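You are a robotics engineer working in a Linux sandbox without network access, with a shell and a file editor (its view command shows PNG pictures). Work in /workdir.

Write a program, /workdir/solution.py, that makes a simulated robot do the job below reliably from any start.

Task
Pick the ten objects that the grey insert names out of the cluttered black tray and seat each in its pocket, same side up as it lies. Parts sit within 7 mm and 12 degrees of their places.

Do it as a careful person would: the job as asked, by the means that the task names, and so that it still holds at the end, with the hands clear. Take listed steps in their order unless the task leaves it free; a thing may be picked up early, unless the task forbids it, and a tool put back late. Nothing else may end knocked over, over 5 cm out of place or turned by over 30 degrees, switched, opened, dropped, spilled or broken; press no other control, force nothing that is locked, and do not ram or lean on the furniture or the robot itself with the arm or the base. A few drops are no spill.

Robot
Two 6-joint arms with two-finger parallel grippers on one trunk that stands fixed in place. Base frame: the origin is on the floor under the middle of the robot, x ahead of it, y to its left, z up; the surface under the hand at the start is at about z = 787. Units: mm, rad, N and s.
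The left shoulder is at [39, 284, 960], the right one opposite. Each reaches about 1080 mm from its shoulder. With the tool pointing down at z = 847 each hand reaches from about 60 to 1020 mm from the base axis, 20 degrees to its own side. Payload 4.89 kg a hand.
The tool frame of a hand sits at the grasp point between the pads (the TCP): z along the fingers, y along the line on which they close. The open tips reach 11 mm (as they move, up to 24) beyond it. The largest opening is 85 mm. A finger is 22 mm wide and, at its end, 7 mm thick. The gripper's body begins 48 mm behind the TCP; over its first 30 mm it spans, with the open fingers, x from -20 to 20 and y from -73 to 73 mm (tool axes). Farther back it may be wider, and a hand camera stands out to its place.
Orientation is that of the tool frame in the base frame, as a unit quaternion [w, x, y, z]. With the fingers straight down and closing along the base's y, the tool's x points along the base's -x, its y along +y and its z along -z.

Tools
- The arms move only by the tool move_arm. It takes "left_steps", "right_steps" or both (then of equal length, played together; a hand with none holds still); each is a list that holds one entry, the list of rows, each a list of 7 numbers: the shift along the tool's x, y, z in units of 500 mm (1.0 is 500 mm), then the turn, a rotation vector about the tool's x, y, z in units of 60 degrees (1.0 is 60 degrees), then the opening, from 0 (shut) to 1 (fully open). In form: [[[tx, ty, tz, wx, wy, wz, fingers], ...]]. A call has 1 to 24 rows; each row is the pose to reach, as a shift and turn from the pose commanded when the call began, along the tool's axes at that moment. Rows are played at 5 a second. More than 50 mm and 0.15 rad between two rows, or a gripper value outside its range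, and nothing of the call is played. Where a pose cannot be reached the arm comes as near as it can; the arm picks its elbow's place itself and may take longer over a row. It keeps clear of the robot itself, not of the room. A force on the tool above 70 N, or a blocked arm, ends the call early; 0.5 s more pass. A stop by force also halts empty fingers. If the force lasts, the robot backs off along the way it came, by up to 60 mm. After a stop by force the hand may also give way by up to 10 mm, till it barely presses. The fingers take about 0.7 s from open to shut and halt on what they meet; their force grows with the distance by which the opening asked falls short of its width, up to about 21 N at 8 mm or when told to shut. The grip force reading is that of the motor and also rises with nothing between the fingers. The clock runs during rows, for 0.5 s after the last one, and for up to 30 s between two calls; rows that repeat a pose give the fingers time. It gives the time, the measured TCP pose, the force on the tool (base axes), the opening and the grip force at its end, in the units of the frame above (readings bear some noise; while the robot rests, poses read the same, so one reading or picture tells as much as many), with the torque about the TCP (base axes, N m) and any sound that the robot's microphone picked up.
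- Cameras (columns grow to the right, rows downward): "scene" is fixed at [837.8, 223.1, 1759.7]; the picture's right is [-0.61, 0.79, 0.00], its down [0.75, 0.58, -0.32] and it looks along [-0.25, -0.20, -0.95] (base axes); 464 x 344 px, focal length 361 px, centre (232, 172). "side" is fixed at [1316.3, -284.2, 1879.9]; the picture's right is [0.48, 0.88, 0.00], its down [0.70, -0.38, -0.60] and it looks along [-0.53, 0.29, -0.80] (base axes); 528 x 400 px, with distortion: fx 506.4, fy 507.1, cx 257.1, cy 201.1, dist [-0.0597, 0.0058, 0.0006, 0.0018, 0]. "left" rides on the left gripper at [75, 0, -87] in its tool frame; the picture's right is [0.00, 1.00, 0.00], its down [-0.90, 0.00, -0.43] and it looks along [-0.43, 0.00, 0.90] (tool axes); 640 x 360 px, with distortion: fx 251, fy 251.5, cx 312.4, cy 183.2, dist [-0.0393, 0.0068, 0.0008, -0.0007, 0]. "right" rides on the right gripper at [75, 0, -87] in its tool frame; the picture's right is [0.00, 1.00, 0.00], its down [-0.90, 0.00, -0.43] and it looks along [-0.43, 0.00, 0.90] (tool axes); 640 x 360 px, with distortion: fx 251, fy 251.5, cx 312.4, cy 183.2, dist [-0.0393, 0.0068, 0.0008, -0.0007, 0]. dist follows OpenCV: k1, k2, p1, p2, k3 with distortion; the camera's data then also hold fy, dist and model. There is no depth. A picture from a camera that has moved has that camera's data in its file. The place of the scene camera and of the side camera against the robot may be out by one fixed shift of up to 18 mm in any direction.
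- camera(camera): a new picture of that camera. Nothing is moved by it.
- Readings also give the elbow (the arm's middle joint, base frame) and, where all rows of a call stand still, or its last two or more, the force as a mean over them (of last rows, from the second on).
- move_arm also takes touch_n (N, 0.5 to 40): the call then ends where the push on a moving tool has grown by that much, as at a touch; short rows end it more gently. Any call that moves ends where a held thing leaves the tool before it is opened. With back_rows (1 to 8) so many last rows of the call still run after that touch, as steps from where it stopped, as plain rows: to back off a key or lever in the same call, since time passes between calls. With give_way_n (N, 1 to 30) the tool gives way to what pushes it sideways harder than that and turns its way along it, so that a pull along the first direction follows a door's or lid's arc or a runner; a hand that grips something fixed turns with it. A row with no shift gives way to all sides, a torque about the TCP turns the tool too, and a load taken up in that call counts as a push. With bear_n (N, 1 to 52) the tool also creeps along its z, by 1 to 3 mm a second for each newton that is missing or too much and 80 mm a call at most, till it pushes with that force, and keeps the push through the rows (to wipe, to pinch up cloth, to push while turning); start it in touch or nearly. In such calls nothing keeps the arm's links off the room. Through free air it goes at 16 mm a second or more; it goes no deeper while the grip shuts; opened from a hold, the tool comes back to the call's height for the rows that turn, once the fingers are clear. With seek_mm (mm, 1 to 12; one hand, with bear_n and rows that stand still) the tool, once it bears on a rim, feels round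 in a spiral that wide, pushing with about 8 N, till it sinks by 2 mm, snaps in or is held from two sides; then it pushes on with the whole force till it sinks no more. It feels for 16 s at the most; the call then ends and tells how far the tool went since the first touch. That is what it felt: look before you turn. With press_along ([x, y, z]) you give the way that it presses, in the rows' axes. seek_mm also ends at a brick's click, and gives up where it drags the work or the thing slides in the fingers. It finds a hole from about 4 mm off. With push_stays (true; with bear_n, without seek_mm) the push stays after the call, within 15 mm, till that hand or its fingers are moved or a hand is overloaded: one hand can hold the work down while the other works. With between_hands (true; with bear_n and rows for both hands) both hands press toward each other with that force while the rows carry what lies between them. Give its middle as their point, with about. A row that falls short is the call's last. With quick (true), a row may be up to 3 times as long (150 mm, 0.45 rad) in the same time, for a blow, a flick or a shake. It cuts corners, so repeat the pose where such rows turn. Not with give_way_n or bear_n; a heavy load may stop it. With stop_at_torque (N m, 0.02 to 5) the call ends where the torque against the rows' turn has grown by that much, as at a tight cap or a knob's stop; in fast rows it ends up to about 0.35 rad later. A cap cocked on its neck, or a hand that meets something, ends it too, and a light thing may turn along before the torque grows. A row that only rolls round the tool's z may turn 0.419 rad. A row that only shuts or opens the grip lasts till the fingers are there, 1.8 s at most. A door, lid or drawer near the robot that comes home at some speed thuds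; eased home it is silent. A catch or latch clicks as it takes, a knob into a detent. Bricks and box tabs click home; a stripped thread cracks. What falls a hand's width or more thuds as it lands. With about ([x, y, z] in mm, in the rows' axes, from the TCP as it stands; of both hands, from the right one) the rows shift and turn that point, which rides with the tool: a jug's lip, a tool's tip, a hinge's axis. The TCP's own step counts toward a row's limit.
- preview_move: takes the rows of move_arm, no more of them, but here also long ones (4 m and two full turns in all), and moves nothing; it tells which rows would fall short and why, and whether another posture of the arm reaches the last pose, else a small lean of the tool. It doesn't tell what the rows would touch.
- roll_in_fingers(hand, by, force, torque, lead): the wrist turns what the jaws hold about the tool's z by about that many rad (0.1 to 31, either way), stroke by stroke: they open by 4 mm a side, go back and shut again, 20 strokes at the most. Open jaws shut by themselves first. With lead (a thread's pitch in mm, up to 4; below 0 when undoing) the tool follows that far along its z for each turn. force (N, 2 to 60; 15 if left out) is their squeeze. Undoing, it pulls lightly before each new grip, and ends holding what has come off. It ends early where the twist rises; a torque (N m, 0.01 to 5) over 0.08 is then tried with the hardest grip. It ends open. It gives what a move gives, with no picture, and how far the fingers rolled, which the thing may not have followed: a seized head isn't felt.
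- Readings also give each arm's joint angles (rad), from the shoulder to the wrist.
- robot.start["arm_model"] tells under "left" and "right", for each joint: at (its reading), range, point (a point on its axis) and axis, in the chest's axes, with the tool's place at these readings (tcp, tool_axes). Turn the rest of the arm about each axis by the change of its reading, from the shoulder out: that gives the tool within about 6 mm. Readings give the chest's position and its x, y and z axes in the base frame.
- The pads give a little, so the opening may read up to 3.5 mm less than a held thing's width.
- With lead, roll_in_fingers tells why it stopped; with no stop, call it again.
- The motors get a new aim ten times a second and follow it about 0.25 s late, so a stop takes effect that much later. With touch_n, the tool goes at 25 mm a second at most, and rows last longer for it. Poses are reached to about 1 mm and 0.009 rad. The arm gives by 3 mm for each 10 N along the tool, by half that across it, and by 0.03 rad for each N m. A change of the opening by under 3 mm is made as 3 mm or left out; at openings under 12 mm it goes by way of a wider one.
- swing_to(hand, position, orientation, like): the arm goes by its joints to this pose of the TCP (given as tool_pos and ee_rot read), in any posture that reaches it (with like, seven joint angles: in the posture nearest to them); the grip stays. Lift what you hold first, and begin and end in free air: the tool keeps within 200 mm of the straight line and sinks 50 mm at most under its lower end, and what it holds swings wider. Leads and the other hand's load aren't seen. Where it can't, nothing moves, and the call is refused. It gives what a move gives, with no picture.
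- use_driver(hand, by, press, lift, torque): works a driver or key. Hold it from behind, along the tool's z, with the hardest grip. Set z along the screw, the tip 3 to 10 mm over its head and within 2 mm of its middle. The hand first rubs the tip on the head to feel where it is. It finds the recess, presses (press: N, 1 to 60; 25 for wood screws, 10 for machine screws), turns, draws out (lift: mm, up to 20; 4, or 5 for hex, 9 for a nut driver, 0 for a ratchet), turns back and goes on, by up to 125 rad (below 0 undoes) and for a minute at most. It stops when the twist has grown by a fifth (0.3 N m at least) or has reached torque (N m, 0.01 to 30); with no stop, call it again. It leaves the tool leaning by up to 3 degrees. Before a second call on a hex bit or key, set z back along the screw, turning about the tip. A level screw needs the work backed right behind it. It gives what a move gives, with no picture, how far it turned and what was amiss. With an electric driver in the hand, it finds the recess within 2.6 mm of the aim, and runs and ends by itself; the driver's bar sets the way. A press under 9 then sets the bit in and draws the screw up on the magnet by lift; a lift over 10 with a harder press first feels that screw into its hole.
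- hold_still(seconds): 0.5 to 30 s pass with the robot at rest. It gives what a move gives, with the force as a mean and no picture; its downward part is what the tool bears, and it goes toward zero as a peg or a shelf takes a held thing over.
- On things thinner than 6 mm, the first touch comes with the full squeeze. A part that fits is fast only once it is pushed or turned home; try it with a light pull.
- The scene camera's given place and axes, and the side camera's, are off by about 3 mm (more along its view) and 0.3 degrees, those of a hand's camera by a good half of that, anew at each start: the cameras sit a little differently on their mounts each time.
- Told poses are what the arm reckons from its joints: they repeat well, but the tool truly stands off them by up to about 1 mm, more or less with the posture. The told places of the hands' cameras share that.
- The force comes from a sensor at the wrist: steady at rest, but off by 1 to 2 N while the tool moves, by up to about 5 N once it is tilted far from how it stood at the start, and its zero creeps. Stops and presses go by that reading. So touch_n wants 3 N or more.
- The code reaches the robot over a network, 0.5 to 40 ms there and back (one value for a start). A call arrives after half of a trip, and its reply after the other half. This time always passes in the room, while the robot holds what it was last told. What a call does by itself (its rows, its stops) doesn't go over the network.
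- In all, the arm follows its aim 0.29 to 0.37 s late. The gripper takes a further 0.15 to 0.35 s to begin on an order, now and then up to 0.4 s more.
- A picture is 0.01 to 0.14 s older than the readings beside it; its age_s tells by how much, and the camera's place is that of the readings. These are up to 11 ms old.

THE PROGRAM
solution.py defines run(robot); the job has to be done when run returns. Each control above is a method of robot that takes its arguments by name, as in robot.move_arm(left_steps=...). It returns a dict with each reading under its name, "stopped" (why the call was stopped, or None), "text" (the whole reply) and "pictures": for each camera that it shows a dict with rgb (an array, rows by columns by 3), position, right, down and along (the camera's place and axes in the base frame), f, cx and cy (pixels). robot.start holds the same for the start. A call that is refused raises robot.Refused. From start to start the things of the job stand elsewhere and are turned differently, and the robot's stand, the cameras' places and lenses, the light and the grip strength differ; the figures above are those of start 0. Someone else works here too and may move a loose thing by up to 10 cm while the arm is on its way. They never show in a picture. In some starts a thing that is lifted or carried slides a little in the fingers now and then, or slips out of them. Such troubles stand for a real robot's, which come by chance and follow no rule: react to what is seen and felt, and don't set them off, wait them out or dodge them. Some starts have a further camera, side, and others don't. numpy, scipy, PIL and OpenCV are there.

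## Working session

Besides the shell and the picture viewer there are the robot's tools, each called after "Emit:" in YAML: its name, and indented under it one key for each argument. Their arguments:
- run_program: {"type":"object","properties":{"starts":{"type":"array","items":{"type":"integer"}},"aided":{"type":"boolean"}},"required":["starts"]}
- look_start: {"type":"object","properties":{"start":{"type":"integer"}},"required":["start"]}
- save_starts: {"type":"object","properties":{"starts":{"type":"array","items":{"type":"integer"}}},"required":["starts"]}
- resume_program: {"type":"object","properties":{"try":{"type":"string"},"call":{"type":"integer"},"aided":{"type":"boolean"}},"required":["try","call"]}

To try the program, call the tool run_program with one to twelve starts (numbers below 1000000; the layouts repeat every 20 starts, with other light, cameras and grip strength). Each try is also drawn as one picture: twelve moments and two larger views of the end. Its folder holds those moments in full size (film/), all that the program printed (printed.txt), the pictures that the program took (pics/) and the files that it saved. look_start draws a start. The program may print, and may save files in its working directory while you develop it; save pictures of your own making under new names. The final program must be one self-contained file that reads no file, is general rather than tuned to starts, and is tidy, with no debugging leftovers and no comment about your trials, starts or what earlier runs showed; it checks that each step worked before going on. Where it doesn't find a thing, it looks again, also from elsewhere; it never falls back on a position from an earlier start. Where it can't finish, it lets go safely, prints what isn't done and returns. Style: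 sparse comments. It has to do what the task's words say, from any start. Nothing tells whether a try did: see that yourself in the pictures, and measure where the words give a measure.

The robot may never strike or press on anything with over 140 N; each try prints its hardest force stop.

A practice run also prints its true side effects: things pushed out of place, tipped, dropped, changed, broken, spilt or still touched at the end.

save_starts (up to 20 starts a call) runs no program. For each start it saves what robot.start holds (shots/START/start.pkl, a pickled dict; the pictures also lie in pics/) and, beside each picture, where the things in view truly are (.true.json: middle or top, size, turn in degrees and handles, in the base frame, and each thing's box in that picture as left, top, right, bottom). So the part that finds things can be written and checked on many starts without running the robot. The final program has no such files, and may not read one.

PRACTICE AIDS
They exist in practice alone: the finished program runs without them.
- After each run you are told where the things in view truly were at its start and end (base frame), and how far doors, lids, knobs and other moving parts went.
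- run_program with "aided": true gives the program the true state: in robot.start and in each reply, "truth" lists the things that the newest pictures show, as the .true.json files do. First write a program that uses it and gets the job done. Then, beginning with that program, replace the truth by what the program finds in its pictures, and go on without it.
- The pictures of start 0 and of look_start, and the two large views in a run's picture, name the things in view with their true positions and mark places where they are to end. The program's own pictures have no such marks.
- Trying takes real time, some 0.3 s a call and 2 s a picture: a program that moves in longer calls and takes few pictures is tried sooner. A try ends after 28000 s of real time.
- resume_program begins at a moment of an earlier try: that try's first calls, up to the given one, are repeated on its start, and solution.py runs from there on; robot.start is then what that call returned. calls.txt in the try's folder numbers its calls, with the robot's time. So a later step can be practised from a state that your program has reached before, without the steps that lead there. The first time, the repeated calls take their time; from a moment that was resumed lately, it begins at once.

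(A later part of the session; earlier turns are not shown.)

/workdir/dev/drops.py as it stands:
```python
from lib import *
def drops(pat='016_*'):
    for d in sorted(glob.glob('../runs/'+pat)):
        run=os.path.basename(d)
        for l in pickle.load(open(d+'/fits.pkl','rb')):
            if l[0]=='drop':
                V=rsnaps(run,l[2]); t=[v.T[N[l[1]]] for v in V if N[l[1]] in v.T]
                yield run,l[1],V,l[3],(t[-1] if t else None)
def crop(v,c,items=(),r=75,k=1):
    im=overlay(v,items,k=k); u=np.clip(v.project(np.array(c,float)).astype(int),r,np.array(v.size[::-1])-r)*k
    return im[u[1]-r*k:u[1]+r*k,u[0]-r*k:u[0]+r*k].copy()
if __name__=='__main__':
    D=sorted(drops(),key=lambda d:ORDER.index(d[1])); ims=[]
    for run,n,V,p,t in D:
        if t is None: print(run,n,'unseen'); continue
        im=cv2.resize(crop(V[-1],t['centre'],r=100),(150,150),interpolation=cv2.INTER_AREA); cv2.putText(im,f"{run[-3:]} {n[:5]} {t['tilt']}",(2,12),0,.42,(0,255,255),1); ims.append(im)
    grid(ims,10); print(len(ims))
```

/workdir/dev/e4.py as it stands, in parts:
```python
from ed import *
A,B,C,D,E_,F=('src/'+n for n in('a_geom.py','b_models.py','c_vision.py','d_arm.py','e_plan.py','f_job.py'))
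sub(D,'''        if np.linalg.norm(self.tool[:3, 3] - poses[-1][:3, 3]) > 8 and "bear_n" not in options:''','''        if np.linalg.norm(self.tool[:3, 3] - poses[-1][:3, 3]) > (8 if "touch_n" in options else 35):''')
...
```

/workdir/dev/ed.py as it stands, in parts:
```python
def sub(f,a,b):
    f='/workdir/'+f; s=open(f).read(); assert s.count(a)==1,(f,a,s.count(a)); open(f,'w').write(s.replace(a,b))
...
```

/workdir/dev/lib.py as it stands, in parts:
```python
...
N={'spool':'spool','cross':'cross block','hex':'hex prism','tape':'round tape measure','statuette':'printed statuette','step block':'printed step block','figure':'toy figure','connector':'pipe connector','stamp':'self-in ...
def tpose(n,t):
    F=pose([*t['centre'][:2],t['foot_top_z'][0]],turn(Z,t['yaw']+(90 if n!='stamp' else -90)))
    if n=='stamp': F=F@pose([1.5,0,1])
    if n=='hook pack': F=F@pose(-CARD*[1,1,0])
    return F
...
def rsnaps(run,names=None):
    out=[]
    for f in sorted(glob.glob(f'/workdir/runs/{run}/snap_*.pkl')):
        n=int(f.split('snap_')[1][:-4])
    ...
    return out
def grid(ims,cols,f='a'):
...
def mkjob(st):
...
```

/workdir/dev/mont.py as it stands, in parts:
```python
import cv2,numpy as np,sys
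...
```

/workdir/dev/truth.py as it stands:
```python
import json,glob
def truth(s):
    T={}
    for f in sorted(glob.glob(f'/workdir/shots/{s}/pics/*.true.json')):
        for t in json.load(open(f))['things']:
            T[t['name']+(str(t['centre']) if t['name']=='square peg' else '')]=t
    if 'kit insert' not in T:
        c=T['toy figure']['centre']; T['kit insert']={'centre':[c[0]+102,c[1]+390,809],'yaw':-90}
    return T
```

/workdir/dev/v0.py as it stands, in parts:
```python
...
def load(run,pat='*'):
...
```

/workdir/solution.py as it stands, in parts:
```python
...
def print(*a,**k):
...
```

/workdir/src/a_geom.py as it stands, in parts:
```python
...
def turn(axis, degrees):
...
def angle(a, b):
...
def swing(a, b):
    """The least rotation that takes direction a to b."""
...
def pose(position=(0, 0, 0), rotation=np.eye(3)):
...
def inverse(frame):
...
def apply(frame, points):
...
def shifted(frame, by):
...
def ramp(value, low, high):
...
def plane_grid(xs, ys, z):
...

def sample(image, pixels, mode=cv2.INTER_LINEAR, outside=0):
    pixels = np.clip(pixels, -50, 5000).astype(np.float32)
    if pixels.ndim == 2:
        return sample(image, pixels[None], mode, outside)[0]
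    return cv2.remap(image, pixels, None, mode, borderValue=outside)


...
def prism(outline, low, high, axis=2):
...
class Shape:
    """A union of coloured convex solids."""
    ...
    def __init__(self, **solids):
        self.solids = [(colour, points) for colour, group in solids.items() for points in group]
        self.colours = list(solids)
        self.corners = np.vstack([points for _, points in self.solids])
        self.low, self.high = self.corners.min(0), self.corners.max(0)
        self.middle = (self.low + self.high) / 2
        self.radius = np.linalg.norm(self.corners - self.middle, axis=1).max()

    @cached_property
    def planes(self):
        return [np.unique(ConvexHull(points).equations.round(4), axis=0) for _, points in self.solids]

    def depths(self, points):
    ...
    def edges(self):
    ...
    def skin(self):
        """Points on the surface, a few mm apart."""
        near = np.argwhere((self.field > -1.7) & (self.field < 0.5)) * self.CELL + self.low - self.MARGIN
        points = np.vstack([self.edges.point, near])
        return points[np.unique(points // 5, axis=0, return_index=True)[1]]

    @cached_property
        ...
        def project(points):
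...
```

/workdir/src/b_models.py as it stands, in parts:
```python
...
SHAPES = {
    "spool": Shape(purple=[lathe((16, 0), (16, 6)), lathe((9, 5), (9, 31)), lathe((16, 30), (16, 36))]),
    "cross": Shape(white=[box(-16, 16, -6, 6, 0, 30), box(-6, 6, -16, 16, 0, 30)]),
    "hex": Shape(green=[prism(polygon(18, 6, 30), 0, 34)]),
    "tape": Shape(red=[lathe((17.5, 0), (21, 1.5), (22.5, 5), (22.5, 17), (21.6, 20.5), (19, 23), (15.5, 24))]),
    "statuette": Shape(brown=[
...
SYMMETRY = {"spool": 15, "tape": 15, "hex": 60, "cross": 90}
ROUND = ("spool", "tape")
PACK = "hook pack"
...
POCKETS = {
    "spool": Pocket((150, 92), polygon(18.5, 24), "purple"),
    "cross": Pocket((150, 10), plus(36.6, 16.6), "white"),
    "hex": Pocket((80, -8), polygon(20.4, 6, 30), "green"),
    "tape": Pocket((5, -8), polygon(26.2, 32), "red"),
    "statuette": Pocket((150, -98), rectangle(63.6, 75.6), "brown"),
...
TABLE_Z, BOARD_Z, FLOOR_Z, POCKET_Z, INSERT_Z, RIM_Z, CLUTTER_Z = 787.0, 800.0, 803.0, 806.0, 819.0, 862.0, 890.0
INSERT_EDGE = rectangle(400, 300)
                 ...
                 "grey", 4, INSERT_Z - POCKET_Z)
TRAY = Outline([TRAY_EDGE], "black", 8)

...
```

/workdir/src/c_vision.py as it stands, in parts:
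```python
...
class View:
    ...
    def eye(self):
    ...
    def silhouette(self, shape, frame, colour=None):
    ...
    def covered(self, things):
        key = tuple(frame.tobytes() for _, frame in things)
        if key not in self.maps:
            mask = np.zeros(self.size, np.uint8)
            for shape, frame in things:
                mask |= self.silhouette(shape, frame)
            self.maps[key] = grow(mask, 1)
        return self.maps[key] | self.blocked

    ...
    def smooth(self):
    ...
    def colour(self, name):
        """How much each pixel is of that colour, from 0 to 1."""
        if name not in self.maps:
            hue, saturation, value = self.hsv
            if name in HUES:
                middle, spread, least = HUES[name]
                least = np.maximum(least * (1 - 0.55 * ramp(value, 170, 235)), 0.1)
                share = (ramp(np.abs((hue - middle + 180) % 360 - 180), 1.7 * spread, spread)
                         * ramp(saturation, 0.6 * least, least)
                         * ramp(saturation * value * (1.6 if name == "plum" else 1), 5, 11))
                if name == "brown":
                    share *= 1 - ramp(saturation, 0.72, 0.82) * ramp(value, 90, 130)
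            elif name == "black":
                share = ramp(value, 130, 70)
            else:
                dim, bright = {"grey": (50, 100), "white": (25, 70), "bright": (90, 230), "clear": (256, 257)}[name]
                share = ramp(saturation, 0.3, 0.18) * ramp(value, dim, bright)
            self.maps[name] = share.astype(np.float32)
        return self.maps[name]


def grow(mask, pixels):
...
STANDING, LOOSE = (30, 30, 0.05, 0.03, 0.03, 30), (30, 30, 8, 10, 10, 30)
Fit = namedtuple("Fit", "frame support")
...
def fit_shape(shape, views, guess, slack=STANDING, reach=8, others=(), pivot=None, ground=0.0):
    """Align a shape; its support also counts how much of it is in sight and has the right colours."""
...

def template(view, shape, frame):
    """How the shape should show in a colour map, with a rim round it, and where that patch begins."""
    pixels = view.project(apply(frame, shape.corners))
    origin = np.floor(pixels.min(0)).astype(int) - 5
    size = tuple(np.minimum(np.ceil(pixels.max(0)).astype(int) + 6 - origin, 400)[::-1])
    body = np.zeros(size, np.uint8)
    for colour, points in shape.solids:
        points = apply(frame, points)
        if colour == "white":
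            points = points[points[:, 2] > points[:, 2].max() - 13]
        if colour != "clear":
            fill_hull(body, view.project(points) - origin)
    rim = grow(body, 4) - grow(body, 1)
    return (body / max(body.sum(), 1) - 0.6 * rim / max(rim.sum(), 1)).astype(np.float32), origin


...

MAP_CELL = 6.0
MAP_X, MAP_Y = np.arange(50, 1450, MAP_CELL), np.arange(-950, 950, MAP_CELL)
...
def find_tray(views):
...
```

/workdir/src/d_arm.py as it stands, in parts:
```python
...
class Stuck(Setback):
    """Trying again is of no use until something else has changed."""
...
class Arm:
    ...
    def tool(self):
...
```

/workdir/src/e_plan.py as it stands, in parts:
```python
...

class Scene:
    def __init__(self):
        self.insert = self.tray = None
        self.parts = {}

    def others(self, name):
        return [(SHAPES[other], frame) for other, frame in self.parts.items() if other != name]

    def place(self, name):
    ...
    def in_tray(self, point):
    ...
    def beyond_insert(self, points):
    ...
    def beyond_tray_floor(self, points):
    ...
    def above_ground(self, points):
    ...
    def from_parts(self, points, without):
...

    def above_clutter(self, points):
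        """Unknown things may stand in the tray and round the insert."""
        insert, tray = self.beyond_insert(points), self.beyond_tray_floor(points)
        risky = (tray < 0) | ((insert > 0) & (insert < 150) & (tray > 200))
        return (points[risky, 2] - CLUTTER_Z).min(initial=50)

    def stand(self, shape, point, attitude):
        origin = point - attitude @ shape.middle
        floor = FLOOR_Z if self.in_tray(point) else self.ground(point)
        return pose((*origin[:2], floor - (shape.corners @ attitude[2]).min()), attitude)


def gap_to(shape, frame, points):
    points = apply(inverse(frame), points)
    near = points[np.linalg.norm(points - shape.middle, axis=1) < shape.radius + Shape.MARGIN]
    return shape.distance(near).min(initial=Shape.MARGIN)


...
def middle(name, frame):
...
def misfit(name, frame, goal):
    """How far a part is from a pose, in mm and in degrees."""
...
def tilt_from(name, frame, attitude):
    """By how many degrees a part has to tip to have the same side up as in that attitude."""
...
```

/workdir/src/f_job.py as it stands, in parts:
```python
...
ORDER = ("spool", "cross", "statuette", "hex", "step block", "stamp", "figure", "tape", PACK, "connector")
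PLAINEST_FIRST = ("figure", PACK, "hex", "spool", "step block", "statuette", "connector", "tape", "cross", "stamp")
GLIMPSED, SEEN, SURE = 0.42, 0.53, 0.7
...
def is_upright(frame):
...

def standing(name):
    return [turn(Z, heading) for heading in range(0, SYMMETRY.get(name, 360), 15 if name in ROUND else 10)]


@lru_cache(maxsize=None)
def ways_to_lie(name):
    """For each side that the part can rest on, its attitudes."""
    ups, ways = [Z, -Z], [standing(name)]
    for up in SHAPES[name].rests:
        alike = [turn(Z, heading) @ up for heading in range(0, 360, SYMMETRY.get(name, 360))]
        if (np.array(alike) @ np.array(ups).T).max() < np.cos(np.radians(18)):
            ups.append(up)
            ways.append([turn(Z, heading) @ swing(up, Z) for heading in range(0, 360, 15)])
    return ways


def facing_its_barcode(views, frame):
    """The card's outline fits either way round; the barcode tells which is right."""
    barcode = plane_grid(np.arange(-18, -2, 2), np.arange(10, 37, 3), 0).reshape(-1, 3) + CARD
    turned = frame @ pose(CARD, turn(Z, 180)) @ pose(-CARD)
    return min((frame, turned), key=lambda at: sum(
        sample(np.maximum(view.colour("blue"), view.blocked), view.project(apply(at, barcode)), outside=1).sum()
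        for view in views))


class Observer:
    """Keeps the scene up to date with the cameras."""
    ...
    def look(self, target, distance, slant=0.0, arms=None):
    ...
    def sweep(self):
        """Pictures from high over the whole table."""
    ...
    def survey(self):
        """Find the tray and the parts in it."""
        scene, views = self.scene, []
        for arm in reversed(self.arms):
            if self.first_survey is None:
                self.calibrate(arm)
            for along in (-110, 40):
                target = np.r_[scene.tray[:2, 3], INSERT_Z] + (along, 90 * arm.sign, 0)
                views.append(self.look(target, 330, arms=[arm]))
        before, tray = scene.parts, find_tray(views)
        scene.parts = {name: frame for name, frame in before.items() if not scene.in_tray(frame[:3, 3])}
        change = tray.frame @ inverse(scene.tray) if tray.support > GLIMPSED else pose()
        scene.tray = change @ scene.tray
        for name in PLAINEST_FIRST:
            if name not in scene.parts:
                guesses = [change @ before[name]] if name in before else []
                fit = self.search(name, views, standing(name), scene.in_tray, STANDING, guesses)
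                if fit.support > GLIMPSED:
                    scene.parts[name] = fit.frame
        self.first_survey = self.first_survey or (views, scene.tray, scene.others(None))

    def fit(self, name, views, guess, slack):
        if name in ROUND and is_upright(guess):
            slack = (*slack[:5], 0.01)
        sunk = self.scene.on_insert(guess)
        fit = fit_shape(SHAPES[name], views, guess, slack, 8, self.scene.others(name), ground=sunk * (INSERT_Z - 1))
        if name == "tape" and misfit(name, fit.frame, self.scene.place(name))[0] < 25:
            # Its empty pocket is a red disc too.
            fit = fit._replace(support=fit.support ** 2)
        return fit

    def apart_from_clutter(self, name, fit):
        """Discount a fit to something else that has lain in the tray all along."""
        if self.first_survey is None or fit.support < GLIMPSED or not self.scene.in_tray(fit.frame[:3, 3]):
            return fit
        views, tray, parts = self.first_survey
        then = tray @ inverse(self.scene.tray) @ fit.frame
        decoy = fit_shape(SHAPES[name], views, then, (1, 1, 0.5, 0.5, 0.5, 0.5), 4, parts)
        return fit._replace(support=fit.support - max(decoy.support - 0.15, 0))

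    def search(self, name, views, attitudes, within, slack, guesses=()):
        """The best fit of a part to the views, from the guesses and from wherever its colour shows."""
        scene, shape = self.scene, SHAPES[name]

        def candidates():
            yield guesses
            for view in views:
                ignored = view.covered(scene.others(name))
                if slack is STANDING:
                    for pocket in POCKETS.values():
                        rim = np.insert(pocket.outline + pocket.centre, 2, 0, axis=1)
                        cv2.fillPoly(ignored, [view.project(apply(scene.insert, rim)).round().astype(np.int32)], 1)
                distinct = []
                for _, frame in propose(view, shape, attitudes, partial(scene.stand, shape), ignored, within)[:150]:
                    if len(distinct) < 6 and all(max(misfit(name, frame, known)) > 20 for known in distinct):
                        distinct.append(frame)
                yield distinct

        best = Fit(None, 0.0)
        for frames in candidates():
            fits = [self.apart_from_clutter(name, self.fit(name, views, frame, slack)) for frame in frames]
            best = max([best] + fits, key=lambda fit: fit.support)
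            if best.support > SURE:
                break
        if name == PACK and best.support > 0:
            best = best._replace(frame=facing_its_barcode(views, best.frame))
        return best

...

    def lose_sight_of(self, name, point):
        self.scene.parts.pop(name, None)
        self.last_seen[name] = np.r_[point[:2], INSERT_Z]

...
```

View /workdir/view/a.png

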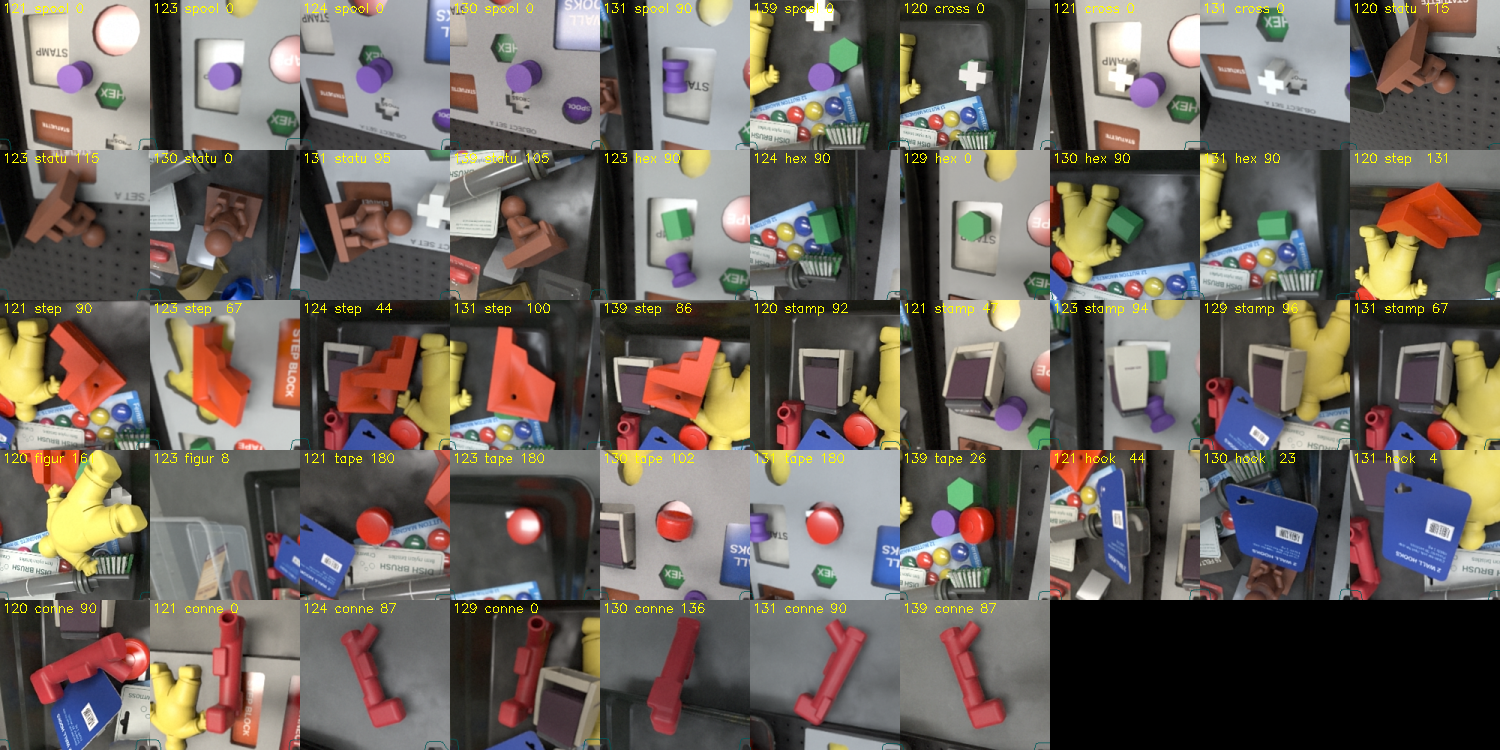

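```bash
cd /workdir/dev; cp -r ../src ../src_bak16; cat > e5.py <<'E'
from ed import *
A,B,C,D,E_,F=('src/'+n for n in('a_geom.py','b_models.py','c_vision.py','d_arm.py','e_plan.py','f_job.py'))
sub(A,'''        points = np.vstack([self.edges.point, near])
        return points[np.unique(points // 5, axis=0, return_index=True)[1]]
''','''        return thinned(np.vstack([self.edges.point, near]), 5)

    @cached_property
    def coat(self):
        """Points on the coloured surfaces, close enough to fill a coarse silhouette."""
        near = np.argwhere(np.abs(self.field + 0.2) < 1.2) * self.CELL + self.low - self.MARGIN
        coloured = self.depths(near)[[colour != "clear" for colour, _ in self.solids]].min(0) < 1
        return thinned(near[coloured], 0.8 * self.grain).astype(np.float32)
''')
sub(A,'''axis=1).max()

    @cached_property
    def planes''','''axis=1).max()
        self.grain = max(self.radius / 9, 4)

    @cached_property
    def planes''')
sub(A,'''def sample(''','''def thinned(points, spacing):
    return points[np.unique(points // spacing, axis=0, return_index=True)[1]]


def sample(''')
sub(C,'''            else:
                dim, bright = {"grey": (50, 100), "white": (25, 70), "bright": (90, 230), "clear": (256, 257)}[name]
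''','''            elif name == "pale":
                ratio = value / np.maximum(cv2.medianBlur(np.minimum(value, 255).astype(np.uint8), 81), 20)
                share = self.colour("grey") * np.maximum(ramp(ratio, 1.08, 1.22), 0.7 * ramp(ratio, 0.9, 0.75))
            else:
                dim, bright = {"grey": (50, 100), "white": (25, 70), "clear": (256, 257)}[name]
''')
sub(C,'''        key = tuple(frame.tobytes() for _, frame in things)''','''        key = tuple((shape, frame.tobytes()) for shape, frame in things)''')
between(C,'def template(','MAP_CELL = ','''UNTOLD = 0.42


def evidence(view, shape, things, marks):
    """How much each pixel speaks for the shape. Things may hide it; they and flat marks may share its colour."""
    reds = {"orange", "red", "crimson", "brown"}
    alike = reds if reds & set(shape.colours) else set(shape.colours) - {"clear"}
    share = np.max([view.colour("pale" if colour == "white" else colour) for colour in shape.colours], 0)
    share = np.maximum(share, UNTOLD * view.covered(things))
    mistakable = view.covered([thing for thing in things + marks if alike & set(thing[0].colours)])
    return np.where(mistakable, np.minimum(share, UNTOLD + 0.1), share).astype(np.float32)


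def blobs(views, evidences, shape, space, free):
    """Where in a grid of points the views agree on a lump of the shape's colour and size, likeliest first."""
    rows = space.reshape(len(space), -1, 3)
    votes = np.mean([sample(share, view.project(rows), outside=UNTOLD) for view, share in zip(views, evidences)], 0)
    hull = np.maximum(votes.reshape(free.shape) ** 3 - UNTOLD ** 3, 0) * free
    size = shape.radius / (space[1, 0, 0, 0] - space[0, 0, 0, 0])
    lumps = ndimage.gaussian_filter(hull, 0.3 * size, mode="constant")
    lumps -= 0.8 * ndimage.uniform_filter(lumps, (round(3 * size), round(3 * size), 1))
    peaks = (lumps == ndimage.maximum_filter(lumps, round(1.5 * size))) & (lumps > 0.01)
    return space[peaks][np.argsort(-lumps[peaks])]


def propose(views, evidences, shape, point, attitudes):
    """Poses near a point, best first, by how well their coarse silhouettes fill the evidence."""
    half, play = 10, 6
    side = 2 * half + 1
    shifts = np.array(list(product(range(-3, 4), range(-3, 4), range(-4, 5))))
    cells = np.arange(-half - play, half + play + 1)
    scores = 0
    for view, share in zip(views, evidences):
        axes = swing(Z, view.eye - point)
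        blur = 0.35 * shape.grain * view.focal[0] / np.linalg.norm(view.eye - point)
        pixels = view.project(point + shape.grain * plane_grid(cells, cells, 0) @ axes.T)
        patch = sample(cv2.GaussianBlur(share, (0, 0), blur), pixels, outside=UNTOLD) - 0.48
        windows = np.lib.stride_tricks.sliding_window_view(patch, (side, side))
        across = (axes[:, :2].T @ attitudes / shape.grain).astype(np.float32)
        spots = np.rint(across @ (shape.coat - shape.middle).T.astype(np.float32) + half).astype(np.int16)
        stencils = np.zeros((len(attitudes), side * side), np.float32)
        np.put_along_axis(stencils, spots[:, 0] * side + spots[:, 1], 1, 1)
        row, column = np.rint(shifts @ axes[:, :2] + play).astype(int).T
        scores = scores + stencils @ windows[row, column].reshape(len(shifts), -1).T
    for index in np.argsort(-scores.max(1))[:300]:
        attitude = attitudes[index]
        yield pose(point + shape.grain * shifts[scores[index].argmax()] - attitude @ shape.middle, attitude)


''')
sub(B,'TRAY = Outline','''POCKET_FLOORS = [Shape(**{pocket.colour: [prism(pocket.outline + pocket.centre, POCKET_Z - INSERT_Z, -10)]})
                 for pocket in POCKETS.values()]
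TRAY = Outline''')
sub(E_,'''    def above_clutter(''','''    def floor(self, points):
        """Like the ground, but with the pockets open and a little wider than they are."""
        x, y = np.clip(apply(inverse(self.insert), points)[..., :2] + INSERT_EDGE[2], 0, (399, 299)).astype(int).T
        return self.ground(points) - (INSERT_Z - POCKET_Z) * pocket_chart()[y, x].T

    def plausibility(self, name, frame):
        """From 0 for a pose in which a part would be sunk in something or afloat, to 1."""
        skin = apply(frame, SHAPES[name].skin)
        wall = np.abs(self.beyond_tray_floor(skin) - 25) < 25
        between = self.from_parts(skin, name)
        sunk = min(((skin[:, 2] - self.floor(skin)) * np.where(wall, 0.2, 1)).min(), 0.6 * between)
        afloat = ramp(min(self.above_ground(skin), between), 7, 14)
        return ramp(sunk, -12, -4) * (1 - afloat * (0.1 if self.in_tray(frame[:3, 3]) else 0.4))

    def above_clutter(''')
sub(E_,'''class Scene:''','''@lru_cache(maxsize=None)
def pocket_chart():
    chart = np.zeros((300, 400), np.uint8)
    for pocket in POCKETS.values():
        cv2.fillPoly(chart, [np.round(pocket.outline + pocket.centre + INSERT_EDGE[2]).astype(np.int32)], 1)
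    return grow(chart, 3)


class Scene:''')
between(E_,'    def stand(','def gap_to','''    def stand(self, shape, point, attitude):
        frame = pose(point - attitude @ shape.middle, attitude)
        skin = apply(frame, np.vstack([shape.corners, shape.skin]))
        floor = FLOOR_Z if self.in_tray(point) else self.floor(skin)
        return shifted(frame, (floor - skin[:, 2]).max() * Z)


''')
between(F,'def standing(','def facing_its','''@lru_cache(maxsize=None)
def ways_to_lie(name):
    """An attitude for each side, other than its top, that the part can rest on."""
    ways = [np.eye(3), turn(X, 180)]
    for up in SHAPES[name].rests:
        if min(tilt_from(name, swing(up, Z), way) for way in ways) > 18:
            ways.append(swing(up, Z))
    return ways[:1] + ways[2:]


@lru_cache(maxsize=None)
def attitudes_of(name, upright):
    period = SYMMETRY.get(name, 360)
    if upright:
        return np.array([turn(Z, heading) for heading in np.arange(0, period, 7.5)])
    leans = [turn(Y, tilt) @ turn(Z, roll) for tilt in range(15, 150, 15)
             for roll in np.arange(0, period, 15 / np.sin(np.radians(tilt)))]
    return np.array([turn(Z, heading) for heading in range(0, 360, 15)])[:, None].__matmul__(
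        np.array(ways_to_lie(name) + leans)).reshape(-1, 3, 3)


''')
sub(F,'''                fit = self.search(name, views, standing(name), scene.in_tray, STANDING, guesses)''','''                fit = self.search(name, views, scene.tray[:3, 3], 260, guesses, True)''')
between(F,'    def fit(self','    def apart_from','''    def fit(self, name, views, guess, slack, reach=8):
        scene = self.scene
        if name in ROUND and is_upright(guess):
            slack = (*slack[:5], 0.01)
        in_the_way = [(shape, frame) for shape, frame in scene.others(name)
                      if apply(frame, shape.corners)[:, 2].max() > middle(name, guess)[2]]
        ground = INSERT_Z - 1 if scene.beyond_insert(middle(name, guess)) < -15 else 0
        fit = fit_shape(SHAPES[name], views, guess, slack, reach, in_the_way, ground=ground)
        if name == "tape" and misfit(name, fit.frame, scene.place(name))[0] < 8:
            # Its empty pocket is a red disc too.
            fit = fit._replace(support=fit.support ** 1.7)
        return fit

    def settle(self, name, views, guess):
        """Fit a part freely, but take it to lie flat where that fits about as well."""
        scene, fit = self.scene, self.fit(name, views, guess, LOOSE, 14 if SHAPES[name].radius > 50 else 8)
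        if fit.support < 0.3:
            return fit
        fit = self.fit(name, views, fit.frame, LOOSE, 4)
        ups = [turn(Z, heading) @ way[2] for way in ways_to_lie(name) for heading in range(0, 360, SYMMETRY.get(name, 360))]
        up = max((fit.frame[:3, :3] @ up for up in ups), key=lambda up: up[2])
        flat = scene.stand(SHAPES[name], middle(name, fit.frame), swing(up, Z) @ fit.frame[:3, :3])
        if max(misfit(name, flat, fit.frame)) < 16:
            lying = self.fit(name, views, flat, STANDING)
            fit = lying if lying.support > fit.support - 0.08 else fit
        return fit._replace(support=fit.support * scene.plausibility(name, fit.frame))

''')
between(F,'    def search(self','    def lose_sight_of','''    def search(self, name, views, point, reach, guesses=(), as_laid_out=False):
        """The best fit of a part within reach of a point; as laid out, it stands upright in the tray."""
        scene, shape = self.scene, SHAPES[name]

        def candidates():
            yield guesses
            marks = [(floor, scene.insert) for floor in POCKET_FLOORS]
            evidences = [evidence(view, shape, scene.others(name), marks) for view in views]
            steps = np.arange(-reach, reach, 6)
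            space = np.stack([plane_grid(point[0] + steps, point[1] + steps, z)
                              for z in np.arange(TABLE_Z, CLUTTER_Z + (0 if as_laid_out else 30), 6)], 2)
            cells = space.reshape(-1, 3)
            free = (cells[:, 2] > scene.floor(cells)) & (scene.in_tray(cells) | (not as_laid_out))
            for blob in blobs(views, evidences, shape, space, free.reshape(space.shape[:3]))[:6]:
                for upright, count in [(True, 2)] + [(False, 4)] * (not as_laid_out):
                    distinct = []
                    for frame in propose(views, evidences, shape, blob, attitudes_of(name, upright)):
                        if len(distinct) < count and all(max(misfit(name, frame, known)) > 25 for known in distinct):
                            distinct.append(frame)
                    yield [scene.stand(shape, middle(name, frame), frame[:3, :3]) if upright else frame
                           for frame in distinct]

        best = Fit(None, 0.0)
        for frames in candidates():
            for frame in frames:
                fit = self.fit(name, views, frame, STANDING) if as_laid_out else self.settle(name, views, frame)
                if fit.support > best.support + 0.02:
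                    best = max(best, self.apart_from_clutter(name, fit), key=lambda one: one.support)
            if best.support > (SURE if as_laid_out else SURE + 0.08):
                break
        if name == PACK and best.support > 0:
            best = best._replace(frame=facing_its_barcode(views, best.frame))
        return best

    def examine(self, name, point, guesses=()):
        """Look for a part near a point from two sides. Notes its pose if it is there."""
        views = [self.look(point, 300, slant) for slant in (-20, 20)]
        fit = self.search(name, views, point, 220, guesses)
        if fit.support > 0.3 and (fit.support < SURE or np.linalg.norm(middle(name, fit.frame) - point) > 70):
            point = middle(name, fit.frame)
            views += [self.look(point, 230, slant) for slant in (24, -24)]
            fit = self.search(name, views, point, 150, [fit.frame])
        if fit.support > SEEN:
            self.scene.parts[name] = fit.frame
        return fit.support > SEEN

    def locate(self, name):
        if name in self.last_seen and self.examine(name, self.last_seen[name]):
            return
        self.survey()
        if name not in self.scene.parts:
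            fit = self.search(name, list(self.sweep()), (700, 0), 600)
            if fit.support < 0.3 or not self.examine(name, middle(name, fit.frame), [fit.frame]):
                raise Stuck("it was not found")

''')
sub(F,'''    return np.array([turn(Z, heading) for heading in range(0, 360, 15)])[:, None].__matmul__(
        np.array(ways_to_lie(name) + leans)).reshape(-1, 3, 3)''','''    return np.vstack([turn(Z, heading) @ np.array(ways_to_lie(name) + leans) for heading in range(0, 360, 15)])''')
E
python e5.py; cat > s1.py <<'E'
from lib import *
def first(run):
    V=[v for v in rsnaps(run,range(7,24)) if v.tool[2,3]>1000 and not v.r['state']['parts']][-4:]
    st=pickle.load(open(sorted(glob.glob(f'../runs/{run}/state_*.pkl'))[0],'rb')); return V,st
if __name__=='__main__':
  for d in sum((sorted(glob.glob('../runs/'+p)) for p in sys.argv[1:]),[]):
    run=os.path.basename(d); V,st=first(run); job=mkjob(st); sc=job.scene; sc.parts={}; sc.tray=find_tray(V).frame; T={}
    for v in V: T.update(v.T)
    out=[]; t=time.time()
    for n in PLAINEST_FIRST:
        f=job.eyes.search(n,V,sc.tray[:3,3],260,(),True)
        if f.support>GLIMPSED: sc.parts[n]=f.frame
        e=max(misfit(n,f.frame,tpose(n,T[N[n]]))) if f.frame is not None else 99
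        out.append(f"{n[:4]} {f.support:.2f}"+(f' !{e:.0f}' if e>4 else ''))
    print(run[-3:],*out,f'{time.time()-t:.0f}s',flush=True)
E
(OMP_NUM_THREADS=1 timeout 500 python s1.py '015_*' '014_*' > o1.txt 2>&1 & OMP_NUM_THREADS=1 timeout 500 python s1.py '016_*' > o2.txt 2>&1; wait); cat o1.txt o2.txt
```

```text
100 figu 0.76 hook 0.81 hex 0.84 spoo 0.83 step 0.88 stat 0.78 conn 0.85 tape 0.66 cros 0.35 !163 stam 0.87 5s
101 figu 0.79 hook 0.79 hex 0.85 spoo 0.85 step 0.74 stat 0.80 conn 0.81 tape 0.63 cros 0.39 !162 stam 0.33 !95 3s
102 figu 0.80 hook 0.76 hex 0.84 spoo 0.86 step 0.85 stat 0.71 conn 0.90 tape 0.68 cros 0.37 !163 stam 0.88 3s
103 figu 0.79 hook 0.81 hex 0.83 spoo 0.85 step 0.84 stat 0.81 conn 0.86 tape 0.69 cros 0.33 !163 stam 0.87 3s
104 figu 0.77 hook 0.72 hex 0.80 spoo 0.83 step 0.81 stat 0.79 conn 0.89 tape 0.72 cros 0.36 !164 stam 0.80 3s
105 figu 0.79 hook 0.73 hex 0.82 spoo 0.87 step 0.85 stat 0.67 conn 0.86 tape 0.62 cros 0.39 !165 stam 0.82 3s
108 figu 0.78 hook 0.76 hex 0.84 spoo 0.83 step 0.85 stat 0.77 conn 0.84 tape 0.70 cros 0.40 !164 stam 0.82 3s
110 figu 0.77 hook 0.81 hex 0.82 spoo 0.85 step 0.86 stat 0.80 conn 0.86 tape 0.67 cros 0.34 !146 stam 0.86 3s
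t22 figu 0.79 hook 0.74 hex 0.79 spoo 0.83 step 0.82 stat 0.72 conn 0.87 tape 0.69 cros 0.37 !166 stam 0.87 3s
t24 figu 0.76 hook 0.68 hex 0.82 spoo 0.85 step 0.77 stat 0.78 conn 0.82 tape 0.65 cros 0.38 !163 stam 0.26 !93 3s
t25 figu 0.77 hook 0.73 hex 0.80 spoo 0.87 step 0.84 stat 0.70 conn 0.87 tape 0.58 cros 0.35 !166 stam 0.07 !279 4s
120 figu 0.79 hook 0.68 hex 0.85 spoo 0.88 step 0.80 stat 0.79 conn 0.73 tape 0.74 cros 0.26 !163 stam 0.79 5s
121 figu 0.76 hook 0.77 hex 0.81 spoo 0.83 step 0.85 stat 0.77 conn 0.86 tape 0.61 cros 0.39 !165 stam 0.84 3s
123 figu 0.76 hook 0.73 hex 0.77 spoo 0.85 step 0.75 stat 0.76 conn 0.78 tape 0.60 cros 0.32 !141 stam 0.76 3s
124 figu 0.77 hook 0.76 hex 0.83 spoo 0.85 step 0.82 stat 0.77 conn 0.86 tape 0.70 cros 0.37 !164 stam 0.83 3s
129 figu 0.76 hook 0.80 hex 0.77 spoo 0.84 step 0.83 stat 0.79 conn 0.86 tape 0.61 cros 0.32 !143 stam 0.00 !99 3s
130 figu 0.79 hook 0.82 hex 0.77 spoo 0.80 step 0.83 stat 0.80 conn 0.85 tape 0.63 cros 0.36 !163 stam 0.85 3s
131 figu 0.78 hook 0.78 hex 0.83 spoo 0.87 step 0.85 stat 0.77 conn 0.84 tape 0.68 cros 0.39 !165 stam 0.86 3s
139 figu 0.78 hook 0.82 hex 0.82 spoo 0.88 step 0.86 stat 0.79 conn 0.86 tape 0.71 cros 0.33 !144 stam 0.00 !99 3s
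```

```bash
cd /workdir/dev; cat > s2.py <<'E'
from s1 import *
from drops import drops
import lib
ims=[]
def B(views,ev,shape,space,free):
    r=_b(views,ev,shape,space,free); d=np.linalg.norm(r-C,axis=1); print(len(r),'rank',d.argmin(),(r[d.argmin()]-C).round()); ims.append(cv2.cvtColor((ev[0]*255).astype(np.uint8),8)[:280,80:560]); return r
_b=lib.blobs; lib.blobs=B
for run in ('015_start101',):
    V,st=first(run); job=mkjob(st); sc=job.scene
    for n in('cross','stamp'):
        C=middle(n,sc.parts[n]); print(job.eyes.search(n,V,sc.tray[:3,3],260,(),True).support)
for run,n,V,p,t in drops():
    if n=='cross' or (n=='stamp' and '121' in run):
        job=mkjob(V[0].r['state']); C=np.array(t['centre']); print(run,job.eyes.search(n,V[:2],p,220).support)
grid(ims,3)
E
python s2.py
```

```text
36 rank 8 [-3.  2. 11.]
0.38520762782747286
11 rank 3 [-8. -5. 14.]
0.33084843847851375
61 rank 0 [-2. -2. 13.]
016_start120 0.8722018999913783
54 rank 33 [-3. 13. 20.]
016_start121 0.417408424631488
13 rank 8 [-11.   4.  59.]
016_start121 0.2281592283868619
41 rank 0 [ 39. -32.   1.]
016_start131 0.2988786159098045
```

View /workdir/view/a.png

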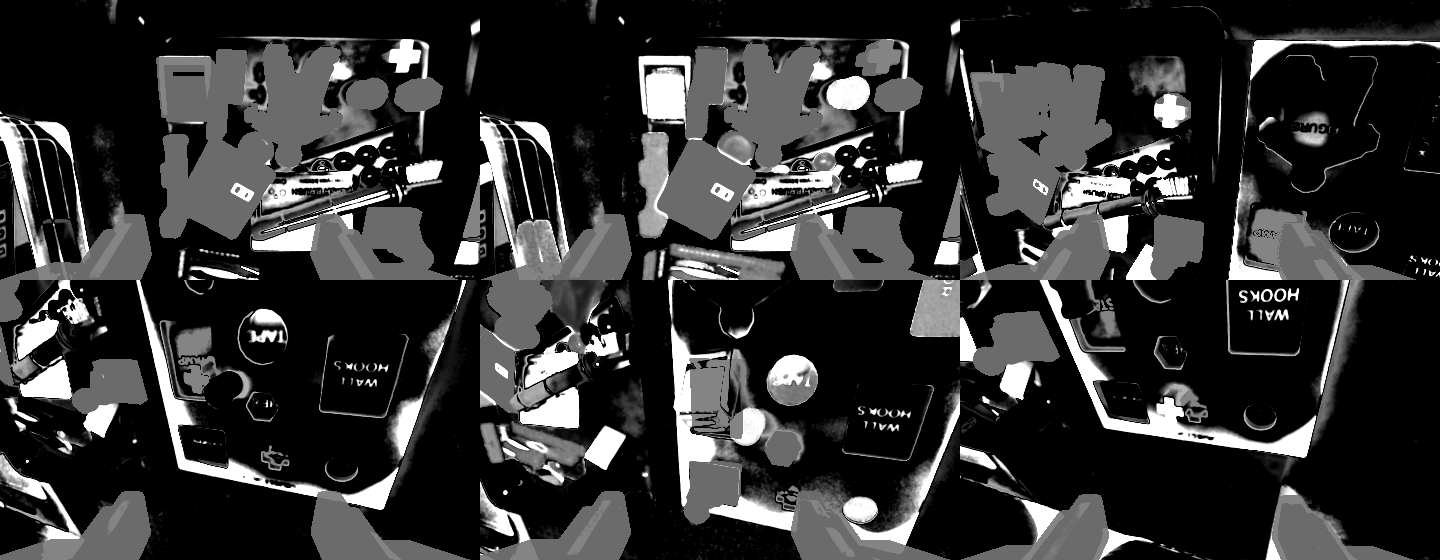

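```bash
cd /workdir/dev; cat > e6.py <<'E'
from ed import *
A,B,C,D,E_,F=('src/'+n for n in('a_geom.py','b_models.py','c_vision.py','d_arm.py','e_plan.py','f_job.py'))
between(C,'                ratio = value /','            else:\n                dim','''                level = np.minimum(self.smooth.mean(2), 255).astype(np.uint8)
                around = np.maximum(cv2.medianBlur(level, 81), ndimage.grey_opening(level, 41))
                share = self.colour("grey") * ramp(level - 1.0 * around, 0.12 * (262.0 - around), 0.4 * (262.0 - around))
''')
between(C,'    reds = {"orange"','def blobs','''    shares = [UNTOLD * view.covered(things)]
    for colour in shape.colours:
        share = view.colour("pale") / len(shape.colours) ** 0.6 if colour == "white" else view.colour(colour)
        alike = REDS if colour in REDS else REDS | {"purple"} if colour == "plum" else {colour}
        rivals = [thing for thing in things + marks * (colour != "white") if alike & set(thing[0].colours)]
        shares.append(np.where(view.covered(rivals), np.minimum(share, UNTOLD + 0.1), share))
    return np.max(shares, 0).astype(np.float32)


''')
sub(C,'UNTOLD = 0.42\n','UNTOLD = 0.42\nREDS = {"orange", "red", "crimson", "brown"}\n')
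sub(C,'''    scores = 0
    for view, share''','''    coat = (shape.coat - shape.middle).T.astype(np.float32)
    heights = attitudes[:, 2] @ coat
    # Of a white thing only the lit top stands out.
    shaded = heights < heights.max(1, keepdims=True) - (12 if shape.colours == ["white"] else np.inf)
    scores = 0
    for view, share''')
between(C,'        spots = np.rint(across','        row, column','''        spots = np.rint(across @ coat + half).astype(np.int16)
        stencils = np.zeros((len(attitudes), side * side), np.float32)
        np.put_along_axis(stencils, (spots[:, 0] * side + spots[:, 1]) * ~shaded, 1, 1)
        stencils[:, 0] = 0
''')
sub(A,'0.8 * self.grain).astype(np.float32)','0.8 * self.grain)')
between(F,'            for blob in blobs(','                    distinct = []','''            for rank, blob in enumerate(blobs(views, evidences, shape, space, free.reshape(space.shape[:3]))[:14]):
                for upright, count in [(True, 3)] + [(False, 5)] * (rank < 6 and not as_laid_out):
''')
E
python e6.py; python s2.py; cat > s3.py <<'E'
from s1 import *
from drops import drops,crop
ims=[]; FS={}
D=sorted(drops(sys.argv[2] if len(sys.argv)>2 else '016_*'),key=lambda d:ORDER.index(d[1])); h=(len(D)+1)//2
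D=D[:h] if sys.argv[1]=='0' else D[h:] if sys.argv[1]=='1' else [d for d in D if d[1] in sys.argv[1]]
out=[]
for run,n,V,p,t in D:
    if run not in FS: v0,st=first(run); FS[run]=(v0,st['tray'],[(SHAPES[k],f) for k,f in st['parts'].items()])
    job=mkjob(V[0].r['state']); job.eyes.first_survey=FS[run]; s=f"{run[-3:]} {n[:6]:6s} tilt {t['tilt']:3d}"; f=Fit(None,0)
    for vs,pt,r in((V[:2],p,220),(V,np.array(t['centre']),150)):
        t0=time.time(); f=job.eyes.search(n,vs,pt,r,[f.frame] if f.support>0 else [])
        if f.frame is None: s+=' | none'; continue
        e=middle(n,f.frame)-t['centre']; s+=f" | {f.support:.2f} e{np.linalg.norm(e):3.0f} t{angle(f.frame[:3,0 if n=='stamp' else 2],Z):3.0f} {time.time()-t0:.0f}s"
    print(s,flush=True); out.append((run,n,job.scene.insert,job.scene.tray,job.scene.parts,f,t))
pickle.dump(out,open(f'dropfits{sys.argv[1]}.pkl','wb'))
E
export OMP_NUM_THREADS=1; (timeout 550 python s3.py 0 > o1.txt 2>&1 & timeout 550 python s3.py 1 > o2.txt 2>&1; wait); cat o1.txt o2.txt
```

```text
28 rank 6 [-3.  2. 11.]
0.8631370224184823
9 rank 0 [-2. -5. 14.]
0.24775911674572046
55 rank 0 [-2. -2. 13.]
016_start120 0.8718946760984146
44 rank 0 [ 3.  1. 14.]
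016_start121 0.7470257817941854
7 rank 0 [ 1. -2. 17.]
016_start121 0.42774837821925743
37 rank 1 [-3. -2. 19.]
016_start131 0.6952034714843527
121 spool  tilt   0 | 0.77 e  1 t  0 2s | 0.79 e  1 t  0 0s
123 spool  tilt   0 | 0.79 e  1 t  0 0s | 0.78 e  1 t  0 1s
124 spool  tilt   0 | 0.74 e  2 t  0 1s | 0.76 e  2 t  0 1s
130 spool  tilt   0 | 0.81 e  1 t  0 0s | 0.82 e  1 t  0 0s
131 spool  tilt  90 | 0.66 e  1 t 90 1s | 0.61 e  1 t 90 1s
139 spool  tilt   0 | 0.75 e  0 t  0 1s | 0.73 e  1 t  0 1s
120 cross  tilt   0 | 0.87 e  1 t  0 1s | 0.89 e  1 t  0 0s
121 cross  tilt   0 | 0.75 e  0 t  0 2s | 0.80 e  0 t  0 0s
131 cross  tilt   0 | 0.70 e  1 t  0 2s | 0.74 e  0 t  0 4s
120 statue tilt 115 | 0.29 e  1 t115 1s | 0.29 e  1 t115 1s
123 statue tilt 115 | 0.70 e  1 t115 1s | 0.69 e  1 t115 1s
130 statue tilt   0 | 0.82 e  1 t  0 1s | 0.82 e  1 t  0 0s
131 statue tilt  95 | 0.69 e  1 t 96 1s | 0.71 e  1 t 96 2s
139 statue tilt 105 | 0.72 e  0 t104 3s | 0.72 e  0 t104 3s
123 hex    tilt  90 | 0.76 e  1 t 90 1s | 0.76 e  1 t 90 1s
124 hex    tilt  90 | 0.31 e  2 t  0 1s | 0.38 e  3 t 82 1s
129 hex    tilt   0 | 0.73 e  1 t  0 1s | 0.74 e  1 t  0 2s
130 hex    tilt  90 | 0.88 e  1 t 90 1s | 0.85 e  1 t 90 0s
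131 hex    tilt  90 | 0.80 e  1 t 90 1s | 0.81 e  1 t 90 0s
120 step b tilt 131 | 0.82 e  1 t131 1s | 0.85 e  1 t132 0s
121 step b tilt  90 | 0.76 e  1 t 90 1s | 0.77 e  1 t 90 2s
123 step b tilt  67 | 0.75 e  3 t 69 1s | 0.77 e  2 t 68 1s
124 step b tilt  44 | 0.79 e  2 t 44 1s | 0.80 e  2 t 44 0s
131 step b tilt 100 | 0.85 e  1 t100 1s | 0.86 e  1 t101 0s
139 step b tilt  86 | 0.81 e  1 t 86 2s | 0.83 e  1 t 86 0s
120 stamp  tilt  92 | 0.89 e  7 t 90 1s | 0.89 e  7 t 90 0s
121 stamp  tilt  47 | 0.43 e 12 t 70 3s | 0.37 e 13 t 61 1s
123 stamp  tilt  94 | 0.19 e248 t 85 3s | 0.14 e250 t 88 2s
129 stamp  tilt  96 | 0.39 e 10 t 95 3s | 0.85 e  6 t 95 1s
131 stamp  tilt  67 | 0.61 e 12 t  0 4s | 0.54 e 19 t 20 4s
120 figure tilt 161 | 0.67 e  2 t 22 2s | 0.68 e  1 t161 2s
123 figure tilt   8 | 0.10 e625 t 65 2s | 0.07 e624 t 69 0s
121 tape   tilt 180 | 0.83 e  1 t  0 1s | 0.79 e  1 t  0 0s
123 tape   tilt 180 | 0.91 e  0 t  0 1s | 0.74 e  1 t  0 2s
130 tape   tilt 102 | 0.77 e  3 t104 1s | 0.83 e  2 t105 1s
131 tape   tilt 180 | 0.67 e  1 t  0 1s | 0.67 e  1 t  0 2s
139 tape   tilt  26 | 0.78 e  1 t 18 1s | 0.74 e  1 t 21 1s
121 hook p tilt  44 | 0.69 e  1 t 45 1s | 0.74 e  0 t 45 1s
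130 hook p tilt  23 | 0.77 e  2 t 22 1s | 0.78 e  0 t 23 0s
131 hook p tilt   4 | 0.84 e  1 t  4 0s | 0.81 e  2 t  3 0s
120 connec tilt  90 | 0.85 e  1 t 89 1s | 0.85 e  1 t 90 0s
121 connec tilt   0 | 0.81 e  0 t  0 0s | 0.82 e  0 t  0 0s
124 connec tilt  87 | 0.41 e 21 t 22 1s | 0.90 e  2 t 85 2s
129 connec tilt   0 | 0.76 e  1 t  0 2s | 0.79 e  1 t  0 0s
130 connec tilt 136 | 0.86 e  2 t136 1s | 0.89 e  2 t137 0s
131 connec tilt  90 | 0.33 e276 t 72 1s | 0.20 e278 t 70 1s
139 connec tilt  87 | 0.07 e 16 t  9 1s | 0.31 e 23 t  0 1s
```

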